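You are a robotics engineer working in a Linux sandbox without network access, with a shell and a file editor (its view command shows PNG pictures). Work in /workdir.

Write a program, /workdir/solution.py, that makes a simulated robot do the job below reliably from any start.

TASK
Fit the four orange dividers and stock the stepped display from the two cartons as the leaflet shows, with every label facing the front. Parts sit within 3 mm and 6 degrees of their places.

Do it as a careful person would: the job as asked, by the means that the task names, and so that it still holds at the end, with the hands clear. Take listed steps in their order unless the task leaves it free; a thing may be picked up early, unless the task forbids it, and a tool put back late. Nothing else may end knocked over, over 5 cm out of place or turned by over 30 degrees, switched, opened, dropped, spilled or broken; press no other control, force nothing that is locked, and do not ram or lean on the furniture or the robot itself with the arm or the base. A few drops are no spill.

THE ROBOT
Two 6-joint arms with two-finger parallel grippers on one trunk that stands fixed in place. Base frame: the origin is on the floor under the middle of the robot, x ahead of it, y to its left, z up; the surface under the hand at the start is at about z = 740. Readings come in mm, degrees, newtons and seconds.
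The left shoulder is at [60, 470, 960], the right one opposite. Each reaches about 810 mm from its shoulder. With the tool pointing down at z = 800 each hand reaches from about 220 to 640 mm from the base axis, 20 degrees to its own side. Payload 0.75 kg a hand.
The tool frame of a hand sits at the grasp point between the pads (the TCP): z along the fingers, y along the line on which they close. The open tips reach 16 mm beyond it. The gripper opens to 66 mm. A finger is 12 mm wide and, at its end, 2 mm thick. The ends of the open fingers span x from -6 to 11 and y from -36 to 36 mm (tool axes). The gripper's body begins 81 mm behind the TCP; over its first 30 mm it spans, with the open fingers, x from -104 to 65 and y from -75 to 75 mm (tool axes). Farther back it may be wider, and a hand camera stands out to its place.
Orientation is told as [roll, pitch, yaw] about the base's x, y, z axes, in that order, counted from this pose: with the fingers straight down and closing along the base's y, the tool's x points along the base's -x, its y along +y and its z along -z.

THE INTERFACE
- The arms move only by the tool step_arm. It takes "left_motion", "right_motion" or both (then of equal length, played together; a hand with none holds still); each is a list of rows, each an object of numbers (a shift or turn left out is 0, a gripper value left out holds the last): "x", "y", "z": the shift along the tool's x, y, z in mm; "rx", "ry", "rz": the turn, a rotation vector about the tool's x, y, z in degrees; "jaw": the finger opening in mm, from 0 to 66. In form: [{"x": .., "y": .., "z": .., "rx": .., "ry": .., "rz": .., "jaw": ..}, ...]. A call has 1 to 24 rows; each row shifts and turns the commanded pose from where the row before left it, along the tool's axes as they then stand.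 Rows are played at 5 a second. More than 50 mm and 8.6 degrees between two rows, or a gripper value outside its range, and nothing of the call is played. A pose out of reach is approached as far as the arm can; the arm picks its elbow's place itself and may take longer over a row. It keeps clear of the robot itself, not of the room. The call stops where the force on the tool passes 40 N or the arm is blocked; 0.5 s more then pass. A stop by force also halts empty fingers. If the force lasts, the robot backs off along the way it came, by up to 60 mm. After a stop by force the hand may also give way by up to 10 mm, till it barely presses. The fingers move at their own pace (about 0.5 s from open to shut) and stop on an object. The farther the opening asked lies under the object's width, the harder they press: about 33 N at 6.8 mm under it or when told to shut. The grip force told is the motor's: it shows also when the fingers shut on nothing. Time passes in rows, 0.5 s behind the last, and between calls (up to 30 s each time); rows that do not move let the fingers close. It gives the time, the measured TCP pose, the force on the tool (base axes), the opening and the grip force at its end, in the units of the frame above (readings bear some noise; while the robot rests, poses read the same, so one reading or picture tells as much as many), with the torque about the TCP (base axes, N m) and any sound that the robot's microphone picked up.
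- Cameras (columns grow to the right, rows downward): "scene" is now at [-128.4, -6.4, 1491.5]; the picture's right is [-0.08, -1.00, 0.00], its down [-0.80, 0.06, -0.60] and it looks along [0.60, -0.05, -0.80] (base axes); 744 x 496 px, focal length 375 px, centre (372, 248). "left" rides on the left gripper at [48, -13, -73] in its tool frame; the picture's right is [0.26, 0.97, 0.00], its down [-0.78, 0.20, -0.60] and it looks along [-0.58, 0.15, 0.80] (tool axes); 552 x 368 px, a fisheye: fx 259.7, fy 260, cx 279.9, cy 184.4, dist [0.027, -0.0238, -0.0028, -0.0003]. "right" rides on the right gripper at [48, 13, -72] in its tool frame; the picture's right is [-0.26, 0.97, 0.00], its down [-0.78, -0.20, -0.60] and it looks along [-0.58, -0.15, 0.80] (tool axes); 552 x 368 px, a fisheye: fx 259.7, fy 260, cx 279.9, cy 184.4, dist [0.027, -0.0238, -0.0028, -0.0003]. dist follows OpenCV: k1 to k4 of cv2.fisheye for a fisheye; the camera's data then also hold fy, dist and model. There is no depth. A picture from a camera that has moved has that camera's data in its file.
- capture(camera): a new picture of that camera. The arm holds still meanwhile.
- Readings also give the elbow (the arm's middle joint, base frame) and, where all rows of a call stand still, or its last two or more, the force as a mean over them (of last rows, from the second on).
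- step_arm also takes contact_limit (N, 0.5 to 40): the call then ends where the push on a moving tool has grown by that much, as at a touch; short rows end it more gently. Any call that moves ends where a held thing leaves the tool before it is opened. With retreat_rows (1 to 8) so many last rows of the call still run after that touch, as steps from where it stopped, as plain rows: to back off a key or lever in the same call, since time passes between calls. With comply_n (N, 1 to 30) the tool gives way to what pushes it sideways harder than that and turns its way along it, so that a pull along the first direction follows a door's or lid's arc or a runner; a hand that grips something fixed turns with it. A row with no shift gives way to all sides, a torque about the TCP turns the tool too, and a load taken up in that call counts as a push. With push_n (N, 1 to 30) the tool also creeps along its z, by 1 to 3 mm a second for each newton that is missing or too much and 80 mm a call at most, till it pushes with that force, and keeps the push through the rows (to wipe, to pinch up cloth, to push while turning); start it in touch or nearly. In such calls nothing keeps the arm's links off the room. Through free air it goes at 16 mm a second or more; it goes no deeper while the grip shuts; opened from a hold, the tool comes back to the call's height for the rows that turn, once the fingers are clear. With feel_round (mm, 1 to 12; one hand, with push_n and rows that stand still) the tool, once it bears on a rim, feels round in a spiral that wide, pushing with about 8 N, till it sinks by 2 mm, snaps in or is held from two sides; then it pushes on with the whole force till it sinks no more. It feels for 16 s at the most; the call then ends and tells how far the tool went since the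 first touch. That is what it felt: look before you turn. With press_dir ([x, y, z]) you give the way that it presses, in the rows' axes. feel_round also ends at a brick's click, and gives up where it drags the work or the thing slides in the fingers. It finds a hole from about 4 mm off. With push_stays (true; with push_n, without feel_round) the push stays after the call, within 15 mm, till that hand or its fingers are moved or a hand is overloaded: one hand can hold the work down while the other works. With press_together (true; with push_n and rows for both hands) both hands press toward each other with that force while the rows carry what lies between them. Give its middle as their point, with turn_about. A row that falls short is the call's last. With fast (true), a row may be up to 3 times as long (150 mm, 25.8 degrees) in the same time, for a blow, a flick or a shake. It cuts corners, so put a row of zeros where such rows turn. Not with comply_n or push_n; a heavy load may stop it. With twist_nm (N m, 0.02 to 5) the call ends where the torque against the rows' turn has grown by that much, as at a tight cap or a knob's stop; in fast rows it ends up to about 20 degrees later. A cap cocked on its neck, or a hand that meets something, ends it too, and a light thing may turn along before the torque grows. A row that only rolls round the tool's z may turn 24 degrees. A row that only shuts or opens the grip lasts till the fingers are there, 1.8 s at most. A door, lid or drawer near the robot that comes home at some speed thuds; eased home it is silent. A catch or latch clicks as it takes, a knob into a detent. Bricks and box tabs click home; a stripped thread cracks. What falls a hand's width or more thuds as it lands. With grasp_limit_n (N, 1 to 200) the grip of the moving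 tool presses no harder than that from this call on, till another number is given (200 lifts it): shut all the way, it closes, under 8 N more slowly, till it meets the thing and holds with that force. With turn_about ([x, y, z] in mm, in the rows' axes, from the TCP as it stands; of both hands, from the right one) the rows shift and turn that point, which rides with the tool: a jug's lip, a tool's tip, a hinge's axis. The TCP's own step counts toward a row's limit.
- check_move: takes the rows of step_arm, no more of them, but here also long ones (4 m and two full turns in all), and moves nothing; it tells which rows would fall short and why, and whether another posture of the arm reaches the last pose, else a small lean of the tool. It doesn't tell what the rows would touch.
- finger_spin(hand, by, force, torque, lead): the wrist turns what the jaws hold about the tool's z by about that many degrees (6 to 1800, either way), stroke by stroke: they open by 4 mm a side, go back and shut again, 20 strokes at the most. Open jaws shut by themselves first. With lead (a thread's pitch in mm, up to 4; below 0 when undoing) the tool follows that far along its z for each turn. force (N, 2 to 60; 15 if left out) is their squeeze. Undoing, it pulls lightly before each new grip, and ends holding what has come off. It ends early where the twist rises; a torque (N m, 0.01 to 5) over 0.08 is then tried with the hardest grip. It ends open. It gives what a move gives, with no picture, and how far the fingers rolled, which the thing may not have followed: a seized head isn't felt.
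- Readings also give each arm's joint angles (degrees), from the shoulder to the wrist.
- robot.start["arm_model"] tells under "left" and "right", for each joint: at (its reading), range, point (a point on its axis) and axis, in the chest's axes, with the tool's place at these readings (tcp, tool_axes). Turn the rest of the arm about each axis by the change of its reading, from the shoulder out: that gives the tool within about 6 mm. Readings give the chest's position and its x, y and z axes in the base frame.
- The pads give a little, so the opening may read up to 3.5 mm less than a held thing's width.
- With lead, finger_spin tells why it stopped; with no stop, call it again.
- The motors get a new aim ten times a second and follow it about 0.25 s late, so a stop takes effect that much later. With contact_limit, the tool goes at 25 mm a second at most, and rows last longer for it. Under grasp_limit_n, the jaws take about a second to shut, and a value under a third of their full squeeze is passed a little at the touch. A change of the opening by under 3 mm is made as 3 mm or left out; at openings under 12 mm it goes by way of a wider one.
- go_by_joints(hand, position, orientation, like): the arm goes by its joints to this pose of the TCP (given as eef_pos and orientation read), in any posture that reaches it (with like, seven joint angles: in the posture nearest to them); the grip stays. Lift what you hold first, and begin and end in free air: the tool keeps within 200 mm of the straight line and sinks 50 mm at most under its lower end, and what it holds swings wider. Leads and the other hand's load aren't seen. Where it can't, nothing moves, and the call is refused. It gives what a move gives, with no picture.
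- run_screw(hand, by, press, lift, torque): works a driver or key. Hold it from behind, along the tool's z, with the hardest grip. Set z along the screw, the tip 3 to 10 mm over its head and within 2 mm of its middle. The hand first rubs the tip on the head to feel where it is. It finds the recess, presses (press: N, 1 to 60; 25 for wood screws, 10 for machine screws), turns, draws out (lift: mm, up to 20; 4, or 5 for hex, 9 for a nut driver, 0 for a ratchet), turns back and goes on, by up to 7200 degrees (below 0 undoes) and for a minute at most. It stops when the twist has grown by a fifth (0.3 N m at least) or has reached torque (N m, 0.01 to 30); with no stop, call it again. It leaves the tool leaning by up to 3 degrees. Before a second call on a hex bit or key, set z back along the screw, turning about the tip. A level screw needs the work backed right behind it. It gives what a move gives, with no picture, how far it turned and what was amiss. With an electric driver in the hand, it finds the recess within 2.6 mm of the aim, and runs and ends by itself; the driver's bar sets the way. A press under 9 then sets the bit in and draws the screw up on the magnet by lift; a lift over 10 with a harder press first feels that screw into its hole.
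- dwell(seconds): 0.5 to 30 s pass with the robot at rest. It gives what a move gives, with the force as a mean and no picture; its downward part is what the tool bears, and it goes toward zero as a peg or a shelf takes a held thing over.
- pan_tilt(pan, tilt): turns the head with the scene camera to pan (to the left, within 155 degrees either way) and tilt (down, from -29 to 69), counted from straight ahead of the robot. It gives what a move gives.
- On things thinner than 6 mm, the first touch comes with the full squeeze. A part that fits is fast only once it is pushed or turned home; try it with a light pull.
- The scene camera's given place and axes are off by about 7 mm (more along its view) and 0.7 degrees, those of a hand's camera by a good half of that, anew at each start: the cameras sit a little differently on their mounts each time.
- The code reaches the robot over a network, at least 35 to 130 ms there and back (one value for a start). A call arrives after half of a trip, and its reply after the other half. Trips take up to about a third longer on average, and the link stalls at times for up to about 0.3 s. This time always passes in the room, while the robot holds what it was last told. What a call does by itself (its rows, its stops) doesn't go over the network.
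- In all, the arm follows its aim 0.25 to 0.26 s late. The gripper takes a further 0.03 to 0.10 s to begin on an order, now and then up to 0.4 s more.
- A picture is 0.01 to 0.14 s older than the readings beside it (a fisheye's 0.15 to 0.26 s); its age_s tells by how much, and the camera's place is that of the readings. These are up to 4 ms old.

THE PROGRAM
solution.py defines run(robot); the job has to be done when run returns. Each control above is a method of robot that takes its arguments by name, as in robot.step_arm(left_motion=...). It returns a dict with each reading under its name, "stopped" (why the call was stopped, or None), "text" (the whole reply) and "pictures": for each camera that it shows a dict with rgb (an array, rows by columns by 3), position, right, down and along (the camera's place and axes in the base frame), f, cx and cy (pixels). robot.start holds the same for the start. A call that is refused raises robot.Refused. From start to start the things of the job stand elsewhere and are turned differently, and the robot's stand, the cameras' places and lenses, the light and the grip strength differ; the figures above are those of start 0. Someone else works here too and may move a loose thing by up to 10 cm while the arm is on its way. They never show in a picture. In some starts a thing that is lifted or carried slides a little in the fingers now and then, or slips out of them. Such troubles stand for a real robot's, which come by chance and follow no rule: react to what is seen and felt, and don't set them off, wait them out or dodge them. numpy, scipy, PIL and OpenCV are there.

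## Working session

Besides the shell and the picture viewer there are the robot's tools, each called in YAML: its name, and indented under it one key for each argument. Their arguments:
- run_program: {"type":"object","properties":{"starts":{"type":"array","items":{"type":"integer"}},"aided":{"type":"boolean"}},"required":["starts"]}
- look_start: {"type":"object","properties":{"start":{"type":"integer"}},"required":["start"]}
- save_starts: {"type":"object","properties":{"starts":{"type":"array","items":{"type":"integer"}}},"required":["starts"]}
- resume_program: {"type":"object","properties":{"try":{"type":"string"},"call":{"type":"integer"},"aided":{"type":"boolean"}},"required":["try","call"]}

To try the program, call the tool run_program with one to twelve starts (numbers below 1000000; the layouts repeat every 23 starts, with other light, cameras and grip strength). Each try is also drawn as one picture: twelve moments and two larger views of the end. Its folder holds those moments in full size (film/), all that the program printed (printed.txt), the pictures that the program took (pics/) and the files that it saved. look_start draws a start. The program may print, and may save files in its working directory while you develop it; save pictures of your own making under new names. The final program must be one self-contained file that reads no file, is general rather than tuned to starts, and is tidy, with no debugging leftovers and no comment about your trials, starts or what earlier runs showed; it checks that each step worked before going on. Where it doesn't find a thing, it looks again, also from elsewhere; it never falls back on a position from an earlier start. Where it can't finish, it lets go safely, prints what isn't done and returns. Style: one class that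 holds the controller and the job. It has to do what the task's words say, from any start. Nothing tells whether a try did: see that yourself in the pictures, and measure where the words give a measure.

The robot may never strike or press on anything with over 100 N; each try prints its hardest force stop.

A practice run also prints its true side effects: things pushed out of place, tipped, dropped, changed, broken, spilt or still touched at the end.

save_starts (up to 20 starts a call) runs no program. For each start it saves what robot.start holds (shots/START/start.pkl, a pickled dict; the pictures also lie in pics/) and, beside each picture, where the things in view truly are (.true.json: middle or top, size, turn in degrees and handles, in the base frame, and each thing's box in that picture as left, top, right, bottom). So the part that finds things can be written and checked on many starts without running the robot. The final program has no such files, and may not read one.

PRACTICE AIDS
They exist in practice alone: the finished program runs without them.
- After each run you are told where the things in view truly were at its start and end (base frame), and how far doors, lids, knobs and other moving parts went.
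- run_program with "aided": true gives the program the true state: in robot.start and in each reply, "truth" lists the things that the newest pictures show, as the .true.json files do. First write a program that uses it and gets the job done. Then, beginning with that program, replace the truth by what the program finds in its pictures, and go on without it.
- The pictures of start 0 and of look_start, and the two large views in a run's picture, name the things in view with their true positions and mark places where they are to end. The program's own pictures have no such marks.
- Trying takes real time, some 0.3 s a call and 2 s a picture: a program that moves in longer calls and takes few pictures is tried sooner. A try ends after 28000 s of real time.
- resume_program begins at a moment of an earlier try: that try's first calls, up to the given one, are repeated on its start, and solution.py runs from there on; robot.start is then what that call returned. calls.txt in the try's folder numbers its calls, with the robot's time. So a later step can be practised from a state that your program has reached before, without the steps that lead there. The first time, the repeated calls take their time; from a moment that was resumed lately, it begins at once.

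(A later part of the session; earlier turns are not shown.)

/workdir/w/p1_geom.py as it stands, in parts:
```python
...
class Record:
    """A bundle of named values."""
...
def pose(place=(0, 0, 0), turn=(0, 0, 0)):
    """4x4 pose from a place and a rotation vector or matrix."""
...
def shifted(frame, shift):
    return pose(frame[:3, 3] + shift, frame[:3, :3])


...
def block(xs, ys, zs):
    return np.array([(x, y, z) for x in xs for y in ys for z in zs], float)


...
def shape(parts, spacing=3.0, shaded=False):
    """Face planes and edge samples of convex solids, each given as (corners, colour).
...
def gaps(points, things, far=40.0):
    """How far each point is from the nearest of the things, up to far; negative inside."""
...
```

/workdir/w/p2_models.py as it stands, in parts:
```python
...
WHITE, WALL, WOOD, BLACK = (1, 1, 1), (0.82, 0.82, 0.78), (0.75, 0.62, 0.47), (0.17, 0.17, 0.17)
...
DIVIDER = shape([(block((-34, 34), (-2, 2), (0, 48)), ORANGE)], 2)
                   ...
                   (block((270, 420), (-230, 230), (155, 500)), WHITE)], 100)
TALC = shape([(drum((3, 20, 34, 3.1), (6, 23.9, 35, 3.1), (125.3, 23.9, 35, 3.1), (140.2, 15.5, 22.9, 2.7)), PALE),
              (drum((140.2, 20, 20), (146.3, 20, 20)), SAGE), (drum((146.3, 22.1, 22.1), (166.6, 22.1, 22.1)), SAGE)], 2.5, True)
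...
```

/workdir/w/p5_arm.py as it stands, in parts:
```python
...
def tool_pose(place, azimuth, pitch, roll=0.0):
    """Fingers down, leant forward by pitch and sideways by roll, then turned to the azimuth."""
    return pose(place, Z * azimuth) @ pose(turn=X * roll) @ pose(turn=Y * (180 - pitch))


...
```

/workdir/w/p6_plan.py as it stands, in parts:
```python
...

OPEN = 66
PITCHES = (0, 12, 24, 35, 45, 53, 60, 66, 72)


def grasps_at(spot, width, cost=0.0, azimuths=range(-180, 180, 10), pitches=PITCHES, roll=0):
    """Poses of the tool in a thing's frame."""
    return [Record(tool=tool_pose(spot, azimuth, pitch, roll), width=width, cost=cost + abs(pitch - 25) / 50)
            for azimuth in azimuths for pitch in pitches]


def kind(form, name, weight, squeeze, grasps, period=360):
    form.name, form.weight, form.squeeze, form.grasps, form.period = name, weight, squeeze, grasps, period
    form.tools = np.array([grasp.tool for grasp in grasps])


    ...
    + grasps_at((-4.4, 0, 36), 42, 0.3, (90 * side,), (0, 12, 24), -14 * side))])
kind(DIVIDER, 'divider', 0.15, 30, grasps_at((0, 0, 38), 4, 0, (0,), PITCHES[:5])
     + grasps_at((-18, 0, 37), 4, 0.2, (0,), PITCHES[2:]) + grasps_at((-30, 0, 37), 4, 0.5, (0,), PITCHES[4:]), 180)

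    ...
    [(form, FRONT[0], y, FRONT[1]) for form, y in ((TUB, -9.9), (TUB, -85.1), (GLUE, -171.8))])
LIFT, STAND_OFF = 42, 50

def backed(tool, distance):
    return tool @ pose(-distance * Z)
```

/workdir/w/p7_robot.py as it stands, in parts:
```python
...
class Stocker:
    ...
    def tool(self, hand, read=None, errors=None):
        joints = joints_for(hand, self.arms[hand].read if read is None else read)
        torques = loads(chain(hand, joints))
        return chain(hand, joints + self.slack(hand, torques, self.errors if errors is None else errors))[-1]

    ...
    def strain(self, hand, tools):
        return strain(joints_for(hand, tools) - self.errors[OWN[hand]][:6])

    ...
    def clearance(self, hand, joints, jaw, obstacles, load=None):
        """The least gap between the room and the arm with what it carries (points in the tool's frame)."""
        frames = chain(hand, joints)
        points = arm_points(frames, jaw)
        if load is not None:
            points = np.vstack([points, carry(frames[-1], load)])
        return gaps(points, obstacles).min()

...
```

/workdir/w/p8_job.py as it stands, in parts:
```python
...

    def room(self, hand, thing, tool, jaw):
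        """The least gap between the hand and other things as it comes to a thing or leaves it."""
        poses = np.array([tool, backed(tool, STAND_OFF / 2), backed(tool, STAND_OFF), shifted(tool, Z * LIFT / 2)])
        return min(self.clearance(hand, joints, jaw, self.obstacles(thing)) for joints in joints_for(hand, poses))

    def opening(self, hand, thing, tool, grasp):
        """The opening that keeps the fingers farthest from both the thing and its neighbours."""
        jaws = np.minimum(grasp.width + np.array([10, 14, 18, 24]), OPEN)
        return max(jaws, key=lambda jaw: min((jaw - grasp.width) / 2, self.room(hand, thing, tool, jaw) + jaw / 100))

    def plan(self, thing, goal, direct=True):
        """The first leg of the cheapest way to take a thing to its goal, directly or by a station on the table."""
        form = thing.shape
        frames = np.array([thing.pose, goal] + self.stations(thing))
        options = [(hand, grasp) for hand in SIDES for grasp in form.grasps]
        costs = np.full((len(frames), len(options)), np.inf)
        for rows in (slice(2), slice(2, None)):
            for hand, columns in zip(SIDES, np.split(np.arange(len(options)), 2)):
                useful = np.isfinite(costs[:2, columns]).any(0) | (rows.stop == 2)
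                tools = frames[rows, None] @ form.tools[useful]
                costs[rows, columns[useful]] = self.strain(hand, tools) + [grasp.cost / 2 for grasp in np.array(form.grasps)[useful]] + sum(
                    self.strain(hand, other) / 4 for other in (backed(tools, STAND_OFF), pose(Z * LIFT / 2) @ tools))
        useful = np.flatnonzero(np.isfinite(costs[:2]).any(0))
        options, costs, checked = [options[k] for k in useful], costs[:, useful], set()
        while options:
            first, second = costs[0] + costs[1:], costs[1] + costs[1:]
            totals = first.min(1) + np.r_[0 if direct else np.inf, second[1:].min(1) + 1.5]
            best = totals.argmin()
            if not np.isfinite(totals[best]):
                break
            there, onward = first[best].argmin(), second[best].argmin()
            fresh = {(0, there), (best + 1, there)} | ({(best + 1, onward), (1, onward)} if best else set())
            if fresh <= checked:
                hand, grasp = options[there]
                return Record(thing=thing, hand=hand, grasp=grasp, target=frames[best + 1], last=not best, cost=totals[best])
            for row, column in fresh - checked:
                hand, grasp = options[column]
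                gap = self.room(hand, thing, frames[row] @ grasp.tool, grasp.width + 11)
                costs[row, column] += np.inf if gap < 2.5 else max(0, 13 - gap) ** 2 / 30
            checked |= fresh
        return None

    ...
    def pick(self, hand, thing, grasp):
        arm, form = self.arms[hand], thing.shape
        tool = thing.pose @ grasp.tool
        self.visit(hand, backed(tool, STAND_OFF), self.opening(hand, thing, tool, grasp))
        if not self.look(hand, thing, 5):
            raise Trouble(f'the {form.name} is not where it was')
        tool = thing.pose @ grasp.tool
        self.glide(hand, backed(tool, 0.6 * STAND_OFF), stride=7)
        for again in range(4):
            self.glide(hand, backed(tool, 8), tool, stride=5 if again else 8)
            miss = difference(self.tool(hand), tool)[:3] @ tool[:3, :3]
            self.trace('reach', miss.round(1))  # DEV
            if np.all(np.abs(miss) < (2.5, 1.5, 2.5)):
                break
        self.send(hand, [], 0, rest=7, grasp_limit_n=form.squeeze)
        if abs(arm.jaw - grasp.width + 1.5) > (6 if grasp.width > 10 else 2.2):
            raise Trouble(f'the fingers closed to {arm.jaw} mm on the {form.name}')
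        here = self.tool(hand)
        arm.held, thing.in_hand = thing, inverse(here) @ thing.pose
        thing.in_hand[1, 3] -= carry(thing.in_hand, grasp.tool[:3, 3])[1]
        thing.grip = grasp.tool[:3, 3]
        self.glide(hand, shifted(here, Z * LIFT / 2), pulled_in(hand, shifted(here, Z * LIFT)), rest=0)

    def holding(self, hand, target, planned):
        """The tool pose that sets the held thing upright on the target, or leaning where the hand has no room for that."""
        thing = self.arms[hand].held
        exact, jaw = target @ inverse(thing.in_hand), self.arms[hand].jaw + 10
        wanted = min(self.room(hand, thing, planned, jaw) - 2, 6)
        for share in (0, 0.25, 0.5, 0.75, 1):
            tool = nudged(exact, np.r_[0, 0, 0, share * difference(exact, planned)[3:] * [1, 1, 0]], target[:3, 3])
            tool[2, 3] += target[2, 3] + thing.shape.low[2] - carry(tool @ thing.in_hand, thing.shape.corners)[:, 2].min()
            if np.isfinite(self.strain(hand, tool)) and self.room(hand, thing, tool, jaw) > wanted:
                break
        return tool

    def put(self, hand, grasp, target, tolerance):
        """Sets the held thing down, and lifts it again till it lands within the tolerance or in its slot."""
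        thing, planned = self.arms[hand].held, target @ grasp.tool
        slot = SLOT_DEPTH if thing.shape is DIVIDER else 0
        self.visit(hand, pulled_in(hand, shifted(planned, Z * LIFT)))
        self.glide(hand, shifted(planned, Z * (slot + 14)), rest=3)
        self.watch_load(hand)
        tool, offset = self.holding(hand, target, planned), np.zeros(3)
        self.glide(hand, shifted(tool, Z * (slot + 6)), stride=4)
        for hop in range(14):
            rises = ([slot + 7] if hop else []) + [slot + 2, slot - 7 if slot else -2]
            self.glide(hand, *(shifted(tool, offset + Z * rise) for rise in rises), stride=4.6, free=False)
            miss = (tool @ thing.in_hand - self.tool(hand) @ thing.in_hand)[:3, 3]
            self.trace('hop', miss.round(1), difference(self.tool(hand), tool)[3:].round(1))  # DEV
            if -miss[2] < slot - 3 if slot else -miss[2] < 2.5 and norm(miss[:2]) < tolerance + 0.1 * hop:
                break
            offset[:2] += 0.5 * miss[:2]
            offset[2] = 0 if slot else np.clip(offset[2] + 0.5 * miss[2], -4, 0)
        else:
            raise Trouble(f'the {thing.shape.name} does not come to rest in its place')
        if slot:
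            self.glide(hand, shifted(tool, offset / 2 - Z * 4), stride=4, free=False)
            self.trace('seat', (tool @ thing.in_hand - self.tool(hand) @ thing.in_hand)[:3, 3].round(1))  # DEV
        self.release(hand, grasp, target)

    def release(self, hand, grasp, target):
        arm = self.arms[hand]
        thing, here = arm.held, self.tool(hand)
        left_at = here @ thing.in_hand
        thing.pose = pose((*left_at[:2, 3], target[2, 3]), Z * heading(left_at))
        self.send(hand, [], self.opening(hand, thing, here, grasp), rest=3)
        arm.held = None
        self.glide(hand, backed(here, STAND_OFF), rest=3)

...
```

```bash
cd /workdir/w; export OMP_NUM_THREADS=1 OPENBLAS_NUM_THREADS=1
python3 - <<'E'
s=open('p2_models.py').read()
s=s.replace("TALC = shape(","# The room that the robot keeps for its own base.\nBASE = Record(shape=shape([(block((-300, 210), (-700, 700), (700, 828)), BLACK)], 200), pose=pose())\nTALC = shape(",1)
open('p2_models.py','w').write(s)
s=open('p7_robot.py').read()
s=s.replace("        return gaps(points, obstacles).min()","        return gaps(points, obstacles + [BASE]).min()")
open('p7_robot.py','w').write(s)
s=open('p6_plan.py').read()
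s=s.replace('''pitches=PITCHES, roll=0):
    """Poses of the tool in a thing's frame."""
    return [Record(tool=tool_pose(spot, azimuth, pitch, roll), width=width, cost=cost + abs(pitch - 25) / 50)
''','''pitches=PITCHES, roll=0, slope=90):
    """Poses of the tool in a thing's frame; the hand comes along its fingers, or at the slope if that is steeper."""
    return [Record(tool=tool_pose(spot, azimuth, pitch, roll), width=width, cost=cost + abs(pitch - 25) / 50,
                   away=pose(turn=Y * max(pitch - slope, 0))[:3, :3] @ -Z)
''')
s=s.replace("""    form.tools = np.array([grasp.tool for grasp in grasps])
""","""    form.tools = np.array([[grasp.tool, backed(grasp.tool, grasp), shifted(grasp.tool, Z * LIFT / 2)] for grasp in grasps])
""")
s=s.replace("""kind(DIVIDER, 'divider', 0.15, 30, grasps_at((0, 0, 38), 4, 0, (0,), PITCHES[:5])
     + grasps_at((-18, 0, 37), 4, 0.2, (0,), PITCHES[2:]) + grasps_at((-30, 0, 37), 4, 0.5, (0,), PITCHES[4:]), 180)""",
"""kind(DIVIDER, 'divider', 0.15, 30, [grasp for x, cost, pitches in ((0, 0, PITCHES[:5]), (-18, 0.2, PITCHES[2:]), (-30, 0.5, PITCHES[4:]))
                                    for grasp in grasps_at((x, 0, 37), 4, cost, (0,), pitches, slope=30)], 180)""")
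a=s.index("LIFT, STAND_OFF = 42, 50")
s=s[:a].rstrip()+"\n"
s=s.replace("OPEN = 66\n","OPEN, LIFT, STAND_OFF = 66, 42, 50\n")
s=s.replace("def kind(",'''def backed(tool, grasp, distance=STAND_OFF):
    return tool @ pose(grasp.away * distance)


def kind(''')
open('p6_plan.py','w').write(s)
s=open('p8_job.py').read()
s=s.replace("def room(self, hand, thing, tool, jaw):","def room(self, hand, thing, tool, grasp, jaw):")
s=s.replace("backed(tool, STAND_OFF / 2), backed(tool, STAND_OFF),","backed(tool, grasp, STAND_OFF / 2), backed(tool, grasp),")
s=s.replace("self.room(hand, thing, tool, jaw)","self.room(hand, thing, tool, grasp, jaw)").replace("self.room(hand, thing, planned, jaw)","self.room(hand, thing, planned, grasp, jaw)")
s=s.replace("frames[row] @ grasp.tool, grasp.width + 11)","frames[row] @ grasp.tool, grasp, grasp.width + 11)")
a=s.index("                tools = frames[rows, None] @ form.tools[useful]"); b=s.index("        useful = np.flatnonzero(np.isfinite(costs[:2])")
s=s[:a]+'''                strains = self.strain(hand, frames[rows, None, None] @ form.tools[useful]) @ (1, 0.25, 0.25)
                costs[rows, columns[useful]] = strains + np.array([grasp.cost / 2 for grasp in form.grasps])[useful]
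'''+s[b:]
s=s.replace("backed(tool, STAND_OFF), self.opening","backed(tool, grasp), self.opening").replace("backed(tool, 0.6 * STAND_OFF)","backed(tool, grasp, 0.6 * STAND_OFF)").replace("backed(tool, 8)","backed(tool, grasp, 8)").replace("backed(here, STAND_OFF)","backed(here, grasp)")
s=s.replace("def holding(self, hand, target, planned):","def holding(self, hand, grasp, target):").replace("self.holding(hand, target, planned)","self.holding(hand, grasp, target)")
s=s.replace("        thing = self.arms[hand].held\n        exact,","        thing, planned = self.arms[hand].held, target @ grasp.tool\n        exact,")
s=s.replace("max(0, 13 - gap) ** 2 / 30","max(0, 11 - gap) ** 2 / 35")
open('p8_job.py','w').write(s)
E
python3 -c "
from dev import *
g=DIVIDER.grasps[-2]; print(g.tool[:3,:3]@g.away, g.tool[:3,2])"
(timeout 560 python3 dry.py "range(0,23,2)" > o.txt 2>&1 & timeout 560 python3 dry.py "range(1,23,2)" > o1.txt 2>&1; wait); cat o.txt o1.txt | sort -n | cut -c1-330; ./mk.sh rec.py e6.py
```

```text
[-0.5   0.    0.87] [ 0.91  0.   -0.41]
0 [513.   2.] 17 div:l53/-30(3.4) div:r53/-18(2.5) div:l53/-18(2.2) div:r45/0(2.7) can:r24/116>(3.2) can:r53/116(1.5) tal:l45/156(0.7) can:r45/116(0.9) tal:l35/156(0.3) gel:r35/78(0.5) too:l14/36(2.3) too:l14/36(2.9) tub:r35/78(0.6) tub:r24/78(0.2) glu:r24/84(0.2) 6s
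1 [513.  -0.] 17 div:l60/-30(3.4) div:r60/-18(2.3) div:l53/-18(2.1) div:r53/-18(2.4) gel:r24/128>(2.2) tub:r24/78>(2.2) can:r53/88>(6.8) can:r53/116(1.8) tal:l53/156(1.2) can:r45/116(1.1) tal:l35/156(0.3) gel:r35/78(0.4) too:l14/36(2.5) too:l18/36(3.3) tub:r35/78(0.5) tub:r24/78(0.2) glu:r24/84(0.1) 8s
2 [566. -53.] 17 DIV-FAIL div:r60/-18(2.4) div:r45/-30(4.9) div:r45/0(2.7) tal:l72/156(3.5) can:r24/116>(3.7) can:r60/116(2.0) tal:l53/156(1.0) can:r24/116>(2.5) can:r45/88(0.8) gel:r35/78(0.5) too:l24/28>(5.0) too:l28/36(3.0) too:l12/28>(4.1) too:l28/36(1.7) tub:r35/78(0.5) tub:r24/78(0.3) glu:r24/84(0.2) 7s
3 [509. -84.] 17 div:r53/-18(3.3) div:r45/0(3.4) div:r35/0(3.8) div:r0/0(2.8) tal:l60/156(1.8) tal:l45/156(0.6) can:r35/116(2.1) can:r24/116(0.4) gel:r24/128(0.3) too:l18/36(3.4) too:l0/28>(3.2) too:l28/36(0.9) tub:r24/78(0.2) tub:r24/78(0.3) glu:r24/84(0.2) 5s
4 [514. -48.] 17 DIV-FAIL div:r60/-18(2.3) div:r60/-18(2.3) div:r45/0(2.8) tal:l53/156(1.2) can:r24/116>(2.5) can:r45/88(0.8) tal:l53/156(2.2) can:r35/88(0.4) gel:r24/128(0.4) too:l18/36(2.6) too:l18/36(2.7) tub:r24/78(0.3) tub:r24/78(0.3) glu:r24/84(0.2) 7s
5 [513.  -2.] 17 div:l60/-30(3.4) div:r60/-18(2.1) div:l53/-18(2.6) div:r53/-18(2.5) can:r35/88>(3.3) can:r53/116(1.4) tal:l45/156(0.7) can:r35/116>(3.3) can:r35/88(0.6) tal:l35/156(0.3) gel:r45/128(1.0) too:l14/36(2.3) too:l14/36(2.9) tub:r35/78(0.5) tub:r24/78(0.2) glu:r24/84(0.1) 7s
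6 [513.  -0.] 17 div:l60/-30(3.7) div:r53/-18(2.2) div:l45/0(2.9) div:r53/-18(2.4) can:r24/116>(3.2) can:r53/116(1.4) tal:l45/156(0.8) can:r53/116(1.2) tal:l35/156(0.4) gel:r35/78(0.4) too:l14/36(2.2) too:l18/36(2.8) tub:r35/78(0.5) tub:r24/78(0.4) glu:r24/84(0.2) 6s
7 [514.  -1.] 17 div:l60/-30(3.1) div:r60/-18(2.3) div:l53/-18(2.2) div:r45/0(2.6) can:r24/116>(3.2) can:r53/116(1.5) tal:l45/156(0.8) can:r35/88(0.7) tal:l45/156(1.6) gel:r35/78(0.5) too:l14/36(2.2) too:l18/36(2.6) tub:r35/78(0.5) tub:r24/78(0.2) glu:r24/84(0.2) 7s
8 [512.   1.] 17 div:l60/-30(3.1) div:r60/-18(2.2) div:l53/-18(2.4) div:r45/0(2.5) can:r24/116>(3.2) can:r53/116(1.4) tal:l45/156(0.8) can:r45/116(1.0) tal:l35/156(0.4) gel:r35/78(0.4) too:l14/36(2.2) too:l18/36(2.9) tub:r35/78(0.5) tub:r24/78(0.2) glu:r24/84(0.2) 6s
9 [513.   1.] 17 div:l60/-30(3.0) div:r60/-18(2.1) div:l53/-18(2.3) div:r45/0(2.5) can:r24/116>(3.2) can:r53/116(1.5) tal:l45/156(0.9) can:r35/88(0.7) too:l14/36>(4.5) TAL-FAIL gel:r35/78(0.5) too:l18/36(1.5) too:l24/28(1.3) tub:r35/78(0.5) tub:r24/78(0.2) glu:r24/84(0.2) 7s
10 [509.  -0.] 17 div:l60/-30(3.7) div:r60/-18(2.1) div:l53/-18(2.4) div:r60/-18(2.3) can:r24/116>(3.1) can:r53/116(1.4) tal:l45/156(0.7) can:r35/88(0.5) tal:l35/156(0.4) gel:r35/78(0.5) too:l14/36(2.3) too:l14/36(3.1) tub:r35/78(0.5) tub:r24/78(0.3) glu:r24/84(0.2) 6s
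11 [514.  51.] 17 div:r53/-18(2.7) div:l60/-18(2.0) div:r35/0(3.1) div:l53/-18(3.2) can:r35/88>(3.0) can:r53/88(1.1) can:r24/116>(2.9) can:l45/88(1.1) gel:r35/78(0.8) tal:l35/156(0.5) tal:l24/156(0.2) too:l14/36(2.2) too:l12/28>(3.1) too:l28/36(0.5) tub:r24/78(0.3) tub:r24/78>(1.9) tub:l24/78(0.3) glu:r24/84(0.1) 7s
12 [511. -50.] 17 DIV-FAIL div:r60/-18(2.3) div:r53/-18(2.2) div:r45/0(2.6) tal:l53/156(1.2) can:r24/116>(2.5) can:r45/88(0.7) tal:l45/156(0.6) can:r35/88(0.3) gel:r24/128(0.4) too:l18/36(2.6) too:l12/28>(2.9) too:l28/36(0.5) tub:r24/78(0.2) tub:r24/78(0.2) glu:r24/84(0.2) 7s
13 [513.   0.] 17 div:l60/-30(3.4) div:r60/-18(2.1) div:l45/0(2.7) div:r53/-18(2.4) can:r24/116>(3.2) can:r53/116(1.5) tal:l45/156(0.7) can:r53/116(1.6) tal:l45/156(0.6) gel:r35/128(0.6) too:l14/36(2.1) too:l14/36(3.1) tub:r35/78(0.5) tub:r24/78(0.2) glu:r24/84(0.1) 5s
14 [511.  -0.] 17 div:l53/-30(4.5) div:r53/-18(2.3) div:l45/0(3.5) div:r35/-18(4.4) can:r24/116>(3.3) can:r53/116(1.5) tal:l45/156(0.7) can:r53/116(1.7) tal:l45/156(1.4) gel:r35/78(0.5) too:l14/36(2.1) too:l18/36(2.7) tub:r35/78(0.5) tub:r24/78(0.2) glu:r24/84(0.1) 5s
15 [513.   2.] 17 div:l60/-30(3.1) div:r53/-18(2.3) div:l45/0(2.8) div:r45/0(2.6) can:r24/116>(3.2) can:r53/116(1.5) tal:l45/156(0.8) can:r35/88(0.8) gel:r35/78(0.5) tal:l53/156(0.9) too:l14/36(2.2) too:l14/36(2.5) tub:r35/78(0.5) tub:r24/78(0.2) glu:r24/84(0.2) 6s
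16 [514. 100.] 17 div:r60/-30(4.2) div:l53/-18(2.3) div:r53/-18(3.1) div:l53/-18(2.5) can:r24/116>(3.1) can:l53/116(1.4) gel:r45/78(0.9) can:r24/116>(2.3) can:l35/88(0.6) tal:l35/156(0.4) tal:l45/156(0.7) too:l14/36(2.0) too:l18/36(2.7) tub:r35/78(0.7) glu:r24/84(0.2) tub:r24/78>(1.8) tub:l24/78(0.1) 5s
17 [514.   0.] 17 div:l60/-30(3.0) div:r60/-18(2.1) div:l53/-18(2.3) div:r45/0(2.5) can:r24/116>(3.2) can:r53/116(1.5) tal:l45/156(0.8) can:r24/116>(2.4) can:r45/88(0.7) tal:l35/156(0.3) gel:r35/128(0.6) too:l14/36(2.5) too:l14/36(3.1) tub:r35/78(0.5) tub:r24/78(0.2) glu:r24/84(0.1) 6s
18 [517.  64.] 17 div:r53/-18(2.5) div:l45/-18(3.3) div:r45/0(3.3) div:l45/0(3.5) can:r24/116>(3.1) can:r53/116(1.4) can:r24/116>(2.7) can:l45/88(1.0) gel:r35/78(0.6) tal:l35/156(0.4) tal:l24/156(0.2) too:l14/36(2.3) too:l14/36(3.0) tub:r35/78(0.5) tub:r24/78>(2.1) tub:l24/78(0.3) glu:r24/84(0.2) 5s
19 [512.  -0.] 17 div:l53/-30(3.5) div:r53/-18(2.3) div:l53/-18(2.2) div:r45/0(2.5) can:r24/116>(3.4) can:r53/116(1.6) tal:l45/156(0.8) can:r35/88(0.8) tal:l45/156(0.6) gel:r35/78(0.4) too:l14/36(2.1) too:l18/36(2.7) tub:r35/78(0.5) tub:r24/78(0.2) glu:r24/84(0.2) 6s
20 [523. -93.] 17 div:r53/-18(4.1) div:r35/0(3.9) div:r45/0(4.8) div:r0/0(2.8) tal:l24/156>(3.1) tal:r60/156(1.5) tal:l45/156(0.8) can:r24/116>(2.3) can:r35/88(0.6) can:r35/116(0.7) gel:r24/128(0.4) too:l12/28>(4.2) too:l28/36(2.1) too:l12/28>(3.5) too:l28/36(1.0) tub:r24/78(0.2) tub:r24/78(0.3) glu:r24/84(0.2) 5s
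21 [513.  53.] 17 div:r53/-18(2.6) div:l60/-18(2.1) div:r53/-18(2.3) div:l60/-18(2.2) can:r24/116>(2.9) can:r53/88(1.2) can:r24/116>(2.7) can:l45/88(1.0) gel:r35/78(0.5) tal:l45/156(0.8) tal:l45/156(1.0) too:l14/36(2.1) too:l14/36(2.9) tub:r24/78(0.3) tub:r24/78>(1.9) tub:l24/78(0.2) glu:r24/84(0.2) 7s
22 [513.   0.] 17 div:l60/-30(3.3) div:r60/-18(2.1) div:l35/-18(3.2) div:r53/-18(2.3) can:r24/116>(3.2) can:r53/116(1.5) tal:l45/156(0.8) can:r35/88(0.7) tal:l53/156(1.2) gel:r35/78(0.5) too:l14/36(2.3) too:l18/36(2.6) tub:r35/78(0.5) tub:r24/78(0.2) glu:r24/84(0.2) 6s
1417 ../solution.py
```

run_program:
  starts: [0]
  aided: true

```text
start 0: the program ran to its end; ended at 627 s after 293 calls; force stops 0; side effects: none; picture: runs/013_start0/film.png
truly, at the start (base frame, mm): shelf divider middle [398.0, 34.0, 772.0], turned -83.0 degrees; shelf divider middle [404.0, -16.0, 772.0], turned -83.0 degrees; shelf divider middle [410.0, -65.0, 772.0], turned -83.0 degrees; shelf divider middle [416.0, -115.0, 772.0], turned -83.0 degrees; baby talc bottle middle [623.0, 451.0, 828.0], turned -29.0 degrees; baby talc bottle middle [664.0, 366.0, 828.0], turned -114.0 degrees; body spray can middle [630.0, -338.0, 808.0], turned -21.0 degrees; body spray can middle [644.0, -427.0, 808.0], turned -126.0 degrees; blue gel bottle middle [560.0, -440.0, 812.0], turned -11.0 degrees; mint toothpaste box middle [562.0, 371.0, 761.0], turned -60.0 degrees; mint toothpaste box middle [494.0, 338.0, 761.0], turned -69.0 degrees; cotton swab tub middle [546.0, -351.0, 787.0], turned -146.0 degrees; cotton swab tub middle [475.0, -452.0, 787.0], turned -41.0 degrees; school glue bottle middle [462.0, -363.0, 798.0], turned -136.0 degrees; divider rest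 middle [407.0, -40.0, 752.0], turned -83.0 degrees; shallow carton middle [553.0, -395.0, 757.0], turned -81.0 degrees
truly, at the end (base frame, mm): shelf divider middle [561.0, 31.0, 776.0], turned -90.0 degrees; shelf divider middle [649.0, 31.0, 810.0], turned -90.0 degrees; shelf divider middle [649.0, -127.0, 810.0], turned -90.0 degrees; shelf divider middle [561.0, -127.0, 776.0], turned -90.0 degrees; baby talc bottle middle [648.0, 79.0, 870.0], turned -89.0 degrees; baby talc bottle middle [638.0, 173.0, 870.0], turned -90.0 degrees; body spray can middle [647.0, -84.0, 850.0], turned -90.0 degrees; body spray can middle [648.0, -10.0, 850.0], turned -89.0 degrees; blue gel bottle middle [649.0, -170.0, 854.0], turned -91.0 degrees; mint toothpaste box middle [562.0, 371.0, 761.0], turned -60.0 degrees; mint toothpaste box middle [494.0, 338.0, 761.0], turned -69.0 degrees; cotton swab tub middle [546.0, -351.0, 787.0], turned -146.0 degrees; cotton swab tub middle [475.0, -452.0, 787.0], turned -41.0 degrees; school glue bottle middle [462.0, -363.0, 798.0], turned -136.0 degrees; shallow carton middle [571.0, 376.0, 757.0], turned -64.0 degrees; shallow carton middle [553.0, -395.0, 757.0], turned -81.0 degrees
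  1.6 -0.6] [ 0.4  0.2 -0.3]
     hop [-2.4  0.2 -0.7] [0.3 0.6 0. ]
     hop [-1.7  0.4 -1.2] [ 0.3  0.7 -0.2]
     hop [-1.6  0.1 -1.3] [ 0.3  0.8 -0.2]
     hop [-0.8  1.4 -1.4] [ 0.7  0.8 -0.1]
     hop [-1.7  1.4 -1.2] [ 0.8  1.  -0.2]
     hop [-0.9  0.3 -1.2] [ 0.5  1.2 -0.1]
   #284 look talc False m 0.12 l 0.01 true-est [-9.3  4.1  1. ] yaw 0.5 tilt 0 z0 786 OFF [ 0.9 -0.3  0.   0.2]
TROUBLE the talc is not where it was set down
   #287 look toothpaste True m 0.51 l 0.71 true-est [ 1.8 -4.3  1.3] yaw 179.8 tilt 0 z0 744 
#287 leg toothpaste left pitch 14 az -90 [-4.4  0.  36. ] to [559. 126. 752.] True 1.7 t 553
   #291 look toothpaste True m 0.40 l 0.89 true-est [ 4.4 -3.6  0.1] yaw -0.2 tilt 0 z0 744 
time: 627.1
left_eef_pos: [568.2, 374.4, 818.5]
left_orientation: [12.4, 2.3, 176.3]
left_wrist_force: [8.0, -0.5, -1.7]
left_wrist_torque: [0.06, 0.09, -0.03]
left_grip_width: 65.9
left_finger_force: 0.0
left_joint angles: [5.9, 40.2, 0.0, 77.0, 14.1, 60.7, 175.3]
left_elbow: [297.9, 445.1, 1151.2]
left hand out of reach, approached as far as the arm can: row 3 (row 3: joint 6 at its end (1 is at
TROUBLE the left arm stopped: out of reach
Traceback (most recent call last):
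  File "solution.py", line 1386, in session
    try: body(r, s)
         ~~~~^^^^^^
  File "solution.py", line 1410, in body
    try: s.fill(p)
         ~~~~~~^^^
  File "solution.py", line 1377, in fill
    def fill(s, place): s.mark(); return super().fill(place)
                                         ~~~~~~~~~~~~^^^^^^^
  File "solution.py", line 1294, in fill
    self.pick(leg.hand, leg.thing, leg.grasp)
    ~~~~~~~~~^^^^^^^^^^^^^^^^^^^^^^^^^^^^^^^^
  File "solution.py", line 1378, in pick
    def pick(s, *a): s.mark(); return super().pick(*a)
                                      ~~~~~~~~~~~~^^^^
  File "solution.py", line 1190, in pick
    self.glide(hand, backed(tool, grasp, 0.6 * STAND_OFF), stride=7)
    ~~~~~~~~~~^^^^^^^^^^^^^^^^^^^^^^^^^^^^^^^^^^^^^^^^^^^^^^^^^^^^^^
  File "solution.py", line 965, in glide
    self.follow(hand, joints_for(hand, np.array(poses[1:])), jaw, rest, free)
    ~~~~~~~~~~~^^^^^^^^^^^^^^^^^^^^^^^^^^^^^^^^^^^^^^^^^^^^^^^^^^^^^^^^^^^^^^
  File "solution.py", line 951, in follow
    self.send(hand, aims, jaw, rest)
    ~~~~~~~~~^^^^^^^^^^^^^^^^^^^^^^^
  File "solution.py", line 938, in send
    raise Trouble(f"the {hand} arm stopped: {reply['stopped'] or 'out of reach'}")
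<run_path>.Trouble: the left arm stopped: out of reach
calls 293 time 567
```

```bash
cd /workdir; ls w; wc -l w/p*.py; cat runs/013_start0/printed.txt | head -300
```

```text
a.png
armfit.py
b.png
ba2.pkl
ba4a.pkl
ba4b.pkl
ba4g1.6.pkl
ba4g2.2.pkl
base.py
cal.pkl
dba.py
dba2.py
dba3.py
dev.py
disp3.py
disp4.py
dry.py
e1.py
e2.py
e3.py
e4.py
e5.py
e6.py
e7.py
fing.pkl
fing.py
fing2.py
geo.py
kin.py
l1.png
lay.pkl
lay.py
leaf.py
leaf2.py
lv096.png
lv101.png
lv105.png
m0.png
m12.png
m16.png
m4.png
m8.png
mask_left.npy
mask_right.npy
mk.sh
mo.py
mont.py
o.txt
o1.txt
p.png
p1_geom.py
p2_models.py
p2_sheet.py
p2_tail.py
p3_see.py
p4_fit.py
p5_arm.py
p6_plan.py
p7_robot.py
p8_job.py
plot.py
poses005.pkl
prod.pkl
prod.py
rec.py
recal.pkl
recal.py
see.py
sfm.py
t.py
t2.py
tex.py
tr.py
zoom.py
  170 w/p1_geom.py
   92 w/p2_models.py
   38 w/p2_sheet.py
   14 w/p2_tail.py
  151 w/p3_see.py
  176 w/p4_fit.py
  106 w/p5_arm.py
   43 w/p6_plan.py
  268 w/p7_robot.py
  252 w/p8_job.py
   13 w/plot.py
   82 w/prod.py
 1405 total
display 0.6672098542511796 [513.08   8.95 740.  ]
16
errors [-2.91 -7.75  0.63  0.52  1.25 -0.31  0.32 -2.89  1.48 -1.35 -0.    0.03  0.1   0.44 -1.22 -2.1   0.06 -0.09 -0.13 -0.86  0.25 -0.53  2.12  1.42 -0.7  -0.04  0.16  0.57  0.31  0.12 -2.81 -0.15 -0.04
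  0.05]
   #58 look divider True m 0.62 l 0.00 true-est [ 1.8 -1.9  0. ] yaw -0.1 tilt 0 z0 748 
#58 leg divider left pitch 53 az 0 [-30.   0.  37.] to [647.  34. 787.] True 3.3 t 113
   #62 look divider True m 0.50 l 0.00 true-est [ 1.7 -1.1  0.8] yaw 0.1 tilt 0 z0 748 
     reach [ 1.7 -0.3  0. ]
   #70 held jaw 2.7 m 0.39 moved [-0.4 -0.1  0.3 -0.1 -0.4 -0. ] lean 0.6 true-est [ 1.3 -1.8  2.8] yaw -0.3 tilt 0 z0 813
     hop [-0.9 -0.5 -7.1] [-0.   0.2 -0. ]
     seat [-1.5  0.1  1.1]
   #76 look divider False m 0.22 l 0.00 true-est [ 0.4 -2.3 -0.4] yaw -0.4 tilt 1 z0 786 OFF [ 1.5 -0.1  0.   0.2]
TROUBLE the divider is not where it was set down
   #79 look divider True m 0.66 l 0.00 true-est [ 2.3 -0.1  0.6] yaw 0.3 tilt 0 z0 748 
#79 leg divider right pitch 60 az 0 [-18.   0.  37.] to [ 648. -126.  787.] True 2.8 t 151
   #84 look divider True m 0.42 l 0.00 true-est [ 2.3 -1.1  0.5] yaw 0.9 tilt 0 z0 748 
     reach [1.3 0.4 0. ]
   #92 held jaw 2.7 m 0.46 moved [-0.7  0.1  0.2  0.3 -0.3 -0.4] lean 0.4 true-est [ 2.4 -0.5 -0.5] yaw -0.2 tilt 1 z0 812
     hop [ 0.4  1.5 -5.3] [ 0.3 -0.3  0.2]
     seat [-0.8  0.6 -0.9]
   #98 look divider False m 0.26 l 0.00 true-est [ 0.7 -1.   0.3] yaw 0.2 tilt 0 z0 786 OFF [ 0.8 -0.6  0.  -0. ]
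TROUBLE the divider is not where it was set down
   #101 look divider True m 0.79 l 0.00 true-est [ 2.6 -2.5  0.3] yaw -0.9 tilt 0 z0 748 
#101 leg divider left pitch 53 az 0 [-18.   0.  37.] to [559.  33. 753.] True 2.3 t 191
   #105 look divider True m 0.52 l 0.00 true-est [ 2.5 -1.2  0.9] yaw -0.5 tilt 0 z0 748 
     reach [ 1.3 -0.1 -0.5]
   #113 held jaw 2.7 m 0.37 moved [ 0.2  0.2 -0.1  0.1 -0.2  0.1] lean 0.4 true-est [ 2.1 -1.2  2.2] yaw 0.1 tilt 0 z0 781
     hop [-0.2  0.1 -4.7] [-0.2 -0.1  0.1]
     seat [-0.7  0.7  1.7]
   #119 look divider True m 0.41 l 0.00 true-est [ 1.3 -1.4 -0.3] yaw 0.7 tilt 0 z0 752 OFF [ 0.7 -1.  -0.2 -0.9]
   #122 look divider True m 0.68 l 0.00 true-est [1.6 0.4 0.7] yaw -0.7 tilt 0 z0 748 
#122 leg divider right pitch 45 az 0 [ 0.  0. 37.] to [ 560. -126.  753.] True 3.1 t 226
   #126 look divider True m 0.40 l 0.00 true-est [ 1.7 -1.1  0.8] yaw 0.1 tilt 0 z0 748 
     reach [1.6 0.2 0.1]
   #133 held jaw 2.7 m 0.38 moved [-1.   0.2  0.4  0.1  0.1  0.8] lean 0.5 true-est [ 0.7 -1.2  0.7] yaw 0.4 tilt 0 z0 778
     hop [-0.4  0.2 -4.7] [ 0.   0.2 -0. ]
     seat [-1.7 -0.2  0.5]
   #139 look divider False m 0.26 l 0.00 true-est [-0.2 -1.1 -0.5] yaw 0.1 tilt 0 z0 752 OFF [ 1.7  0.2  0.  -0. ]
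TROUBLE the divider is not where it was set down
   #143 look can True m 0.58 l 0.42 true-est [ 3.3 -1.6  0.2] yaw 0.1 tilt 0 z0 744 
   #146 look can True m 0.52 l 0.88 true-est [2.9 0.6 0.5] yaw 0.9 tilt 0 z0 744 
#146 leg can right pitch 24 az 130 [  0.   0. 116.] to [280.   0. 740.] False 3.2 t 281
   #149 look can True m 0.61 l 0.89 true-est [3.4 0.5 0.6] yaw 0.6 tilt 0 z0 744 
     reach [ 0.8 -0.5  0. ]
   #158 held jaw 47.8 m 0.41 moved [-0.8  0.2 -1.   0.5 -0.2  0.1] lean 0.4 true-est [ 2.6 -2.8  1.4] yaw 0.5 tilt 0 z0 760
     hop [-1.3 -0.2  0.4] [-0.1  0.2  0.1]
#162 leg can right pitch 53 az 40 [  0.   0. 116.] to [647.  -8. 786.] True 1.5 t 310
   #165 look can True m 0.38 l 0.73 true-est [ 2.8 -3.2  1.4] yaw 1.0 tilt 0 z0 740 
     reach [-0.8  0.1 -0.1]
   #174 held jaw 47.2 m 0.40 moved [-1.9 -0.1 -0.6 -0.8 -0.5  0.7] lean 1.5 true-est [ 2.2 -0.5 -0.1] yaw 1.5 tilt 1 z0 804
     hop [-0.5 -1.4 -1. ] [-0.1  0.3 -0.1]
     hop [ 0.8 -1.7 -1.2] [-0.4  0.3 -0.2]
     hop [-0.6  1.2 -1. ] [-0.1  0.3  0. ]
     hop [-2.8 -1.  -1.1] [-0.7  0.6  0. ]
     hop [ 0.7  2.3 -0.5] [-0.3  0.5  0.1]
     hop [ 1.1  0.5 -0.5] [-0.1  0.1  0.3]
   #184 look can True m 0.42 l 0.77 true-est [ 1.8 -0.8  0.1] yaw 0.5 tilt 0 z0 786 OFF [-1.  -0.8  0.5  0.3]
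   #187 look talc True m 0.51 l 0.84 true-est [ 5.7 -2.4  1. ] yaw -0.1 tilt 0 z0 744 
#187 leg talc left pitch 45 az -20 [  0.   0. 156.] to [647.  81. 786.] True 0.7 t 354
   #190 look talc True m 0.47 l 0.60 true-est [ 5.7 -2.6  0.6] yaw 0.1 tilt 0 z0 744 
     reach [0.8 0.9 0.5]
   #199 held jaw 42.1 m 0.34 moved [-0.6  0.3  0.5 -0.4 -0.1  0.7] lean 1.8 true-est [ 2.6 -2.8  2.9] yaw -0.1 tilt 2 z0 791
     hop [-2.9  1.1  0.2] [ 0.2  0.6 -0. ]
     hop [ 0.2 -2.9 -0.4] [ 0.   0.3 -0.1]
     hop [-0.7  0.5  0.4] [-0.   0.4 -0.2]
   #206 look talc True m 0.49 l 0.08 true-est [ 2.  -2.3  1.4] yaw -0.3 tilt 0 z0 786 OFF [-0.8 -0.1 -0.2  1.1]
   #210 look can True m 0.56 l 0.51 true-est [ 1.8 -0.1  0.7] yaw -143.7 tilt 0 z0 744 
   #213 look can True m 0.50 l 0.84 true-est [ 2.1 -1.3  0.3] yaw 0.7 tilt 0 z0 744 
#213 leg can right pitch 45 az 20 [  0.   0. 116.] to [647. -84. 786.] True 0.9 t 407
   #216 look can True m 0.50 l 0.80 true-est [ 2.  -1.2  0.1] yaw 0.7 tilt 0 z0 744 
     reach [ 1.3 -0.5  0.5]
   #225 held jaw 47.2 m 0.37 moved [-1.  -0.2 -0.6  0.1 -1.2  0.1] lean 1.1 true-est [0.6 0.4 0.4] yaw 0.1 tilt 0 z0 801
     hop [-1.6 -1.8 -1.5] [-0.3  0.6 -0.1]
     hop [-1.6  0.1 -1.3] [-0.4  0.4 -0.2]
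     hop [-2.8  0.2 -1.4] [-0.2  0.8 -0.6]
     hop [-0.4 -0.  -1.1] [-0.2  0.9 -0.4]
   #233 look can True m 0.46 l 0.29 true-est [-0.7 -0.3  1. ] yaw -3.7 tilt 0 z0 786 OFF [ 0.3 -0.2 -0.3  3.5]
   #236 look gel True m 0.53 l 0.86 true-est [ 3.5 -0.6  0. ] yaw 0.4 tilt 0 z0 744 
#236 leg gel right pitch 35 az 20 [ 0.  0. 78.] to [ 648. -170.  786.] True 0.5 t 447
   #240 look gel True m 0.45 l 0.86 true-est [ 3.1 -0.8 -0.3] yaw -0.6 tilt 0 z0 744 
     reach [ 0.5  0.8 -0.6]
   #248 held jaw 50.2 m 0.25 moved [-1.4  0.3  0.8 -0.4  0.  -0.5] lean 0.7 true-est [ 1.6 -0.   0.3] yaw -1.6 tilt 1 z0 800
     hop [-1.5 -1.  -0.5] [-0.2  0.4  0.1]
     hop [ 0.7 -0.9 -0.6] [-0.2  0.1 -0.2]
     hop [-1.1  0.6 -0.7] [-0.1  0.5 -0.1]
     hop [-2.1 -0.6 -0.5] [-0.1  0.6  0. ]
     hop [ 0.5 -0.4 -0.5] [-0.3  0.3 -0.2]
   #257 look gel True m 0.37 l 0.87 true-est [ 2.6  0.3 -0.3] yaw -1.1 tilt 0 z0 786 OFF [-1.3 -0.2  0.7 -0.1]
   #261 look talc True m 0.52 l 0.85 true-est [ 4.4 -2.3  0.7] yaw -0.0 tilt 0 z0 744 
#261 leg talc left pitch 35 az -30 [  0.   0. 156.] to [647. 170. 786.] True 0.3 t 502
   #264 look talc True m 0.55 l 0.69 true-est [ 4.6 -2.5  1.4] yaw -0.1 tilt 0 z0 744 
     reach [-0.9  1.7 -0.3]
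     reach [-0.2 -0.2 -1. ]
   #273 held jaw 42.1 m 0.28 moved [-1.3 -0.2 -0.2  0.3 -1.4  0.7] lean 1.0 true-est [ 2.9 -2.3  2. ] yaw 0.3 tilt 1 z0 798
     hop [-1.   1.6 -0.6] [ 0.4  0.2 -0.3]
     hop [-2.4  0.2 -0.7] [0.3 0.6 0. ]
     hop [-1.7  0.4 -1.2] [ 0.3  0.7 -0.2]
     hop [-1.6  0.1 -1.3] [ 0.3  0.8 -0.2]
     hop [-0.8  1.4 -1.4] [ 0.7  0.8 -0.1]
     hop [-1.7  1.4 -1.2] [ 0.8  1.  -0.2]
     hop [-0.9  0.3 -1.2] [ 0.5  1.2 -0.1]
   #284 look talc False m 0.12 l 0.01 true-est [-9.3  4.1  1. ] yaw 0.5 tilt 0 z0 786 OFF [ 0.9 -0.3  0.   0.2]
TROUBLE the talc is not where it was set down
   #287 look toothpaste True m 0.51 l 0.71 true-est [ 1.8 -4.3  1.3] yaw 179.8 tilt 0 z0 744 
#287 leg toothpaste left pitch 14 az -90 [-4.4  0.  36. ] to [559. 126. 752.] True 1.7 t 553
   #291 look toothpaste True m 0.40 l 0.89 true-est [ 4.4 -3.6  0.1] yaw -0.2 tilt 0 z0 744 
time: 627.1
left_eef_pos: [568.2, 374.4, 818.5]
left_orientation: [12.4, 2.3, 176.3]
left_wrist_force: [8.0, -0.5, -1.7]
left_wrist_torque: [0.06, 0.09, -0.03]
left_grip_width: 65.9
left_finger_force: 0.0
left_joint angles: [5.9, 40.2, 0.0, 77.0, 14.1, 60.7, 175.3]
left_elbow: [297.9, 445.1, 1151.2]
left hand out of reach, approached as far as the arm can: row 3 (row 3: joint 6 at its end (1 is at
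TROUBLE the left arm stopped: out of reach
Traceback (most recent call last):
  File "solution.py", line 1386, in session
    try: body(r, s)
         ~~~~^^^^^^
  File "solution.py", line 1410, in body
    try: s.fill(p)
         ~~~~~~^^^
  File "solution.py", line 1377, in fill
    def fill(s, place): s.mark(); return super().fill(place)
                                         ~~~~~~~~~~~~^^^^^^^
  File "solution.py", line 1294, in fill
    self.pick(leg.hand, leg.thing, leg.grasp)
    ~~~~~~~~~^^^^^^^^^^^^^^^^^^^^^^^^^^^^^^^^
  File "solution.py", line 1378, in pick
    def pick(s, *a): s.mark(); return super().pick(*a)
                                      ~~~~~~~~~~~~^^^^
  File "solution.py", line 1190, in pick
    self.glide(hand, backed(tool, grasp, 0.6 * STAND_OFF), stride=7)
    ~~~~~~~~~~^^^^^^^^^^^^^^^^^^^^^^^^^^^^^^^^^^^^^^^^^^^^^^^^^^^^^^
  File "solution.py", line 965, in glide
    self.follow(hand, joints_for(hand, np.array(poses[1:])), jaw, rest, free)
    ~~~~~~~~~~~^^^^^^^^^^^^^^^^^^^^^^^^^^^^^^^^^^^^^^^^^^^^^^^^^^^^^^^^^^^^^^
  File "solution.py", line 951, in follow
    self.send(hand, aims, jaw, rest)
    ~~~~~~~~~^^^^^^^^^^^^^^^^^^^^^^^
  File "solution.py", line 938, in send
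    raise Trouble(f"the {hand} arm stopped: {reply['stopped'] or 'out of reach'}")
<run_path>.Trouble: the left arm stopped: out of reach
calls 293 time 567
```

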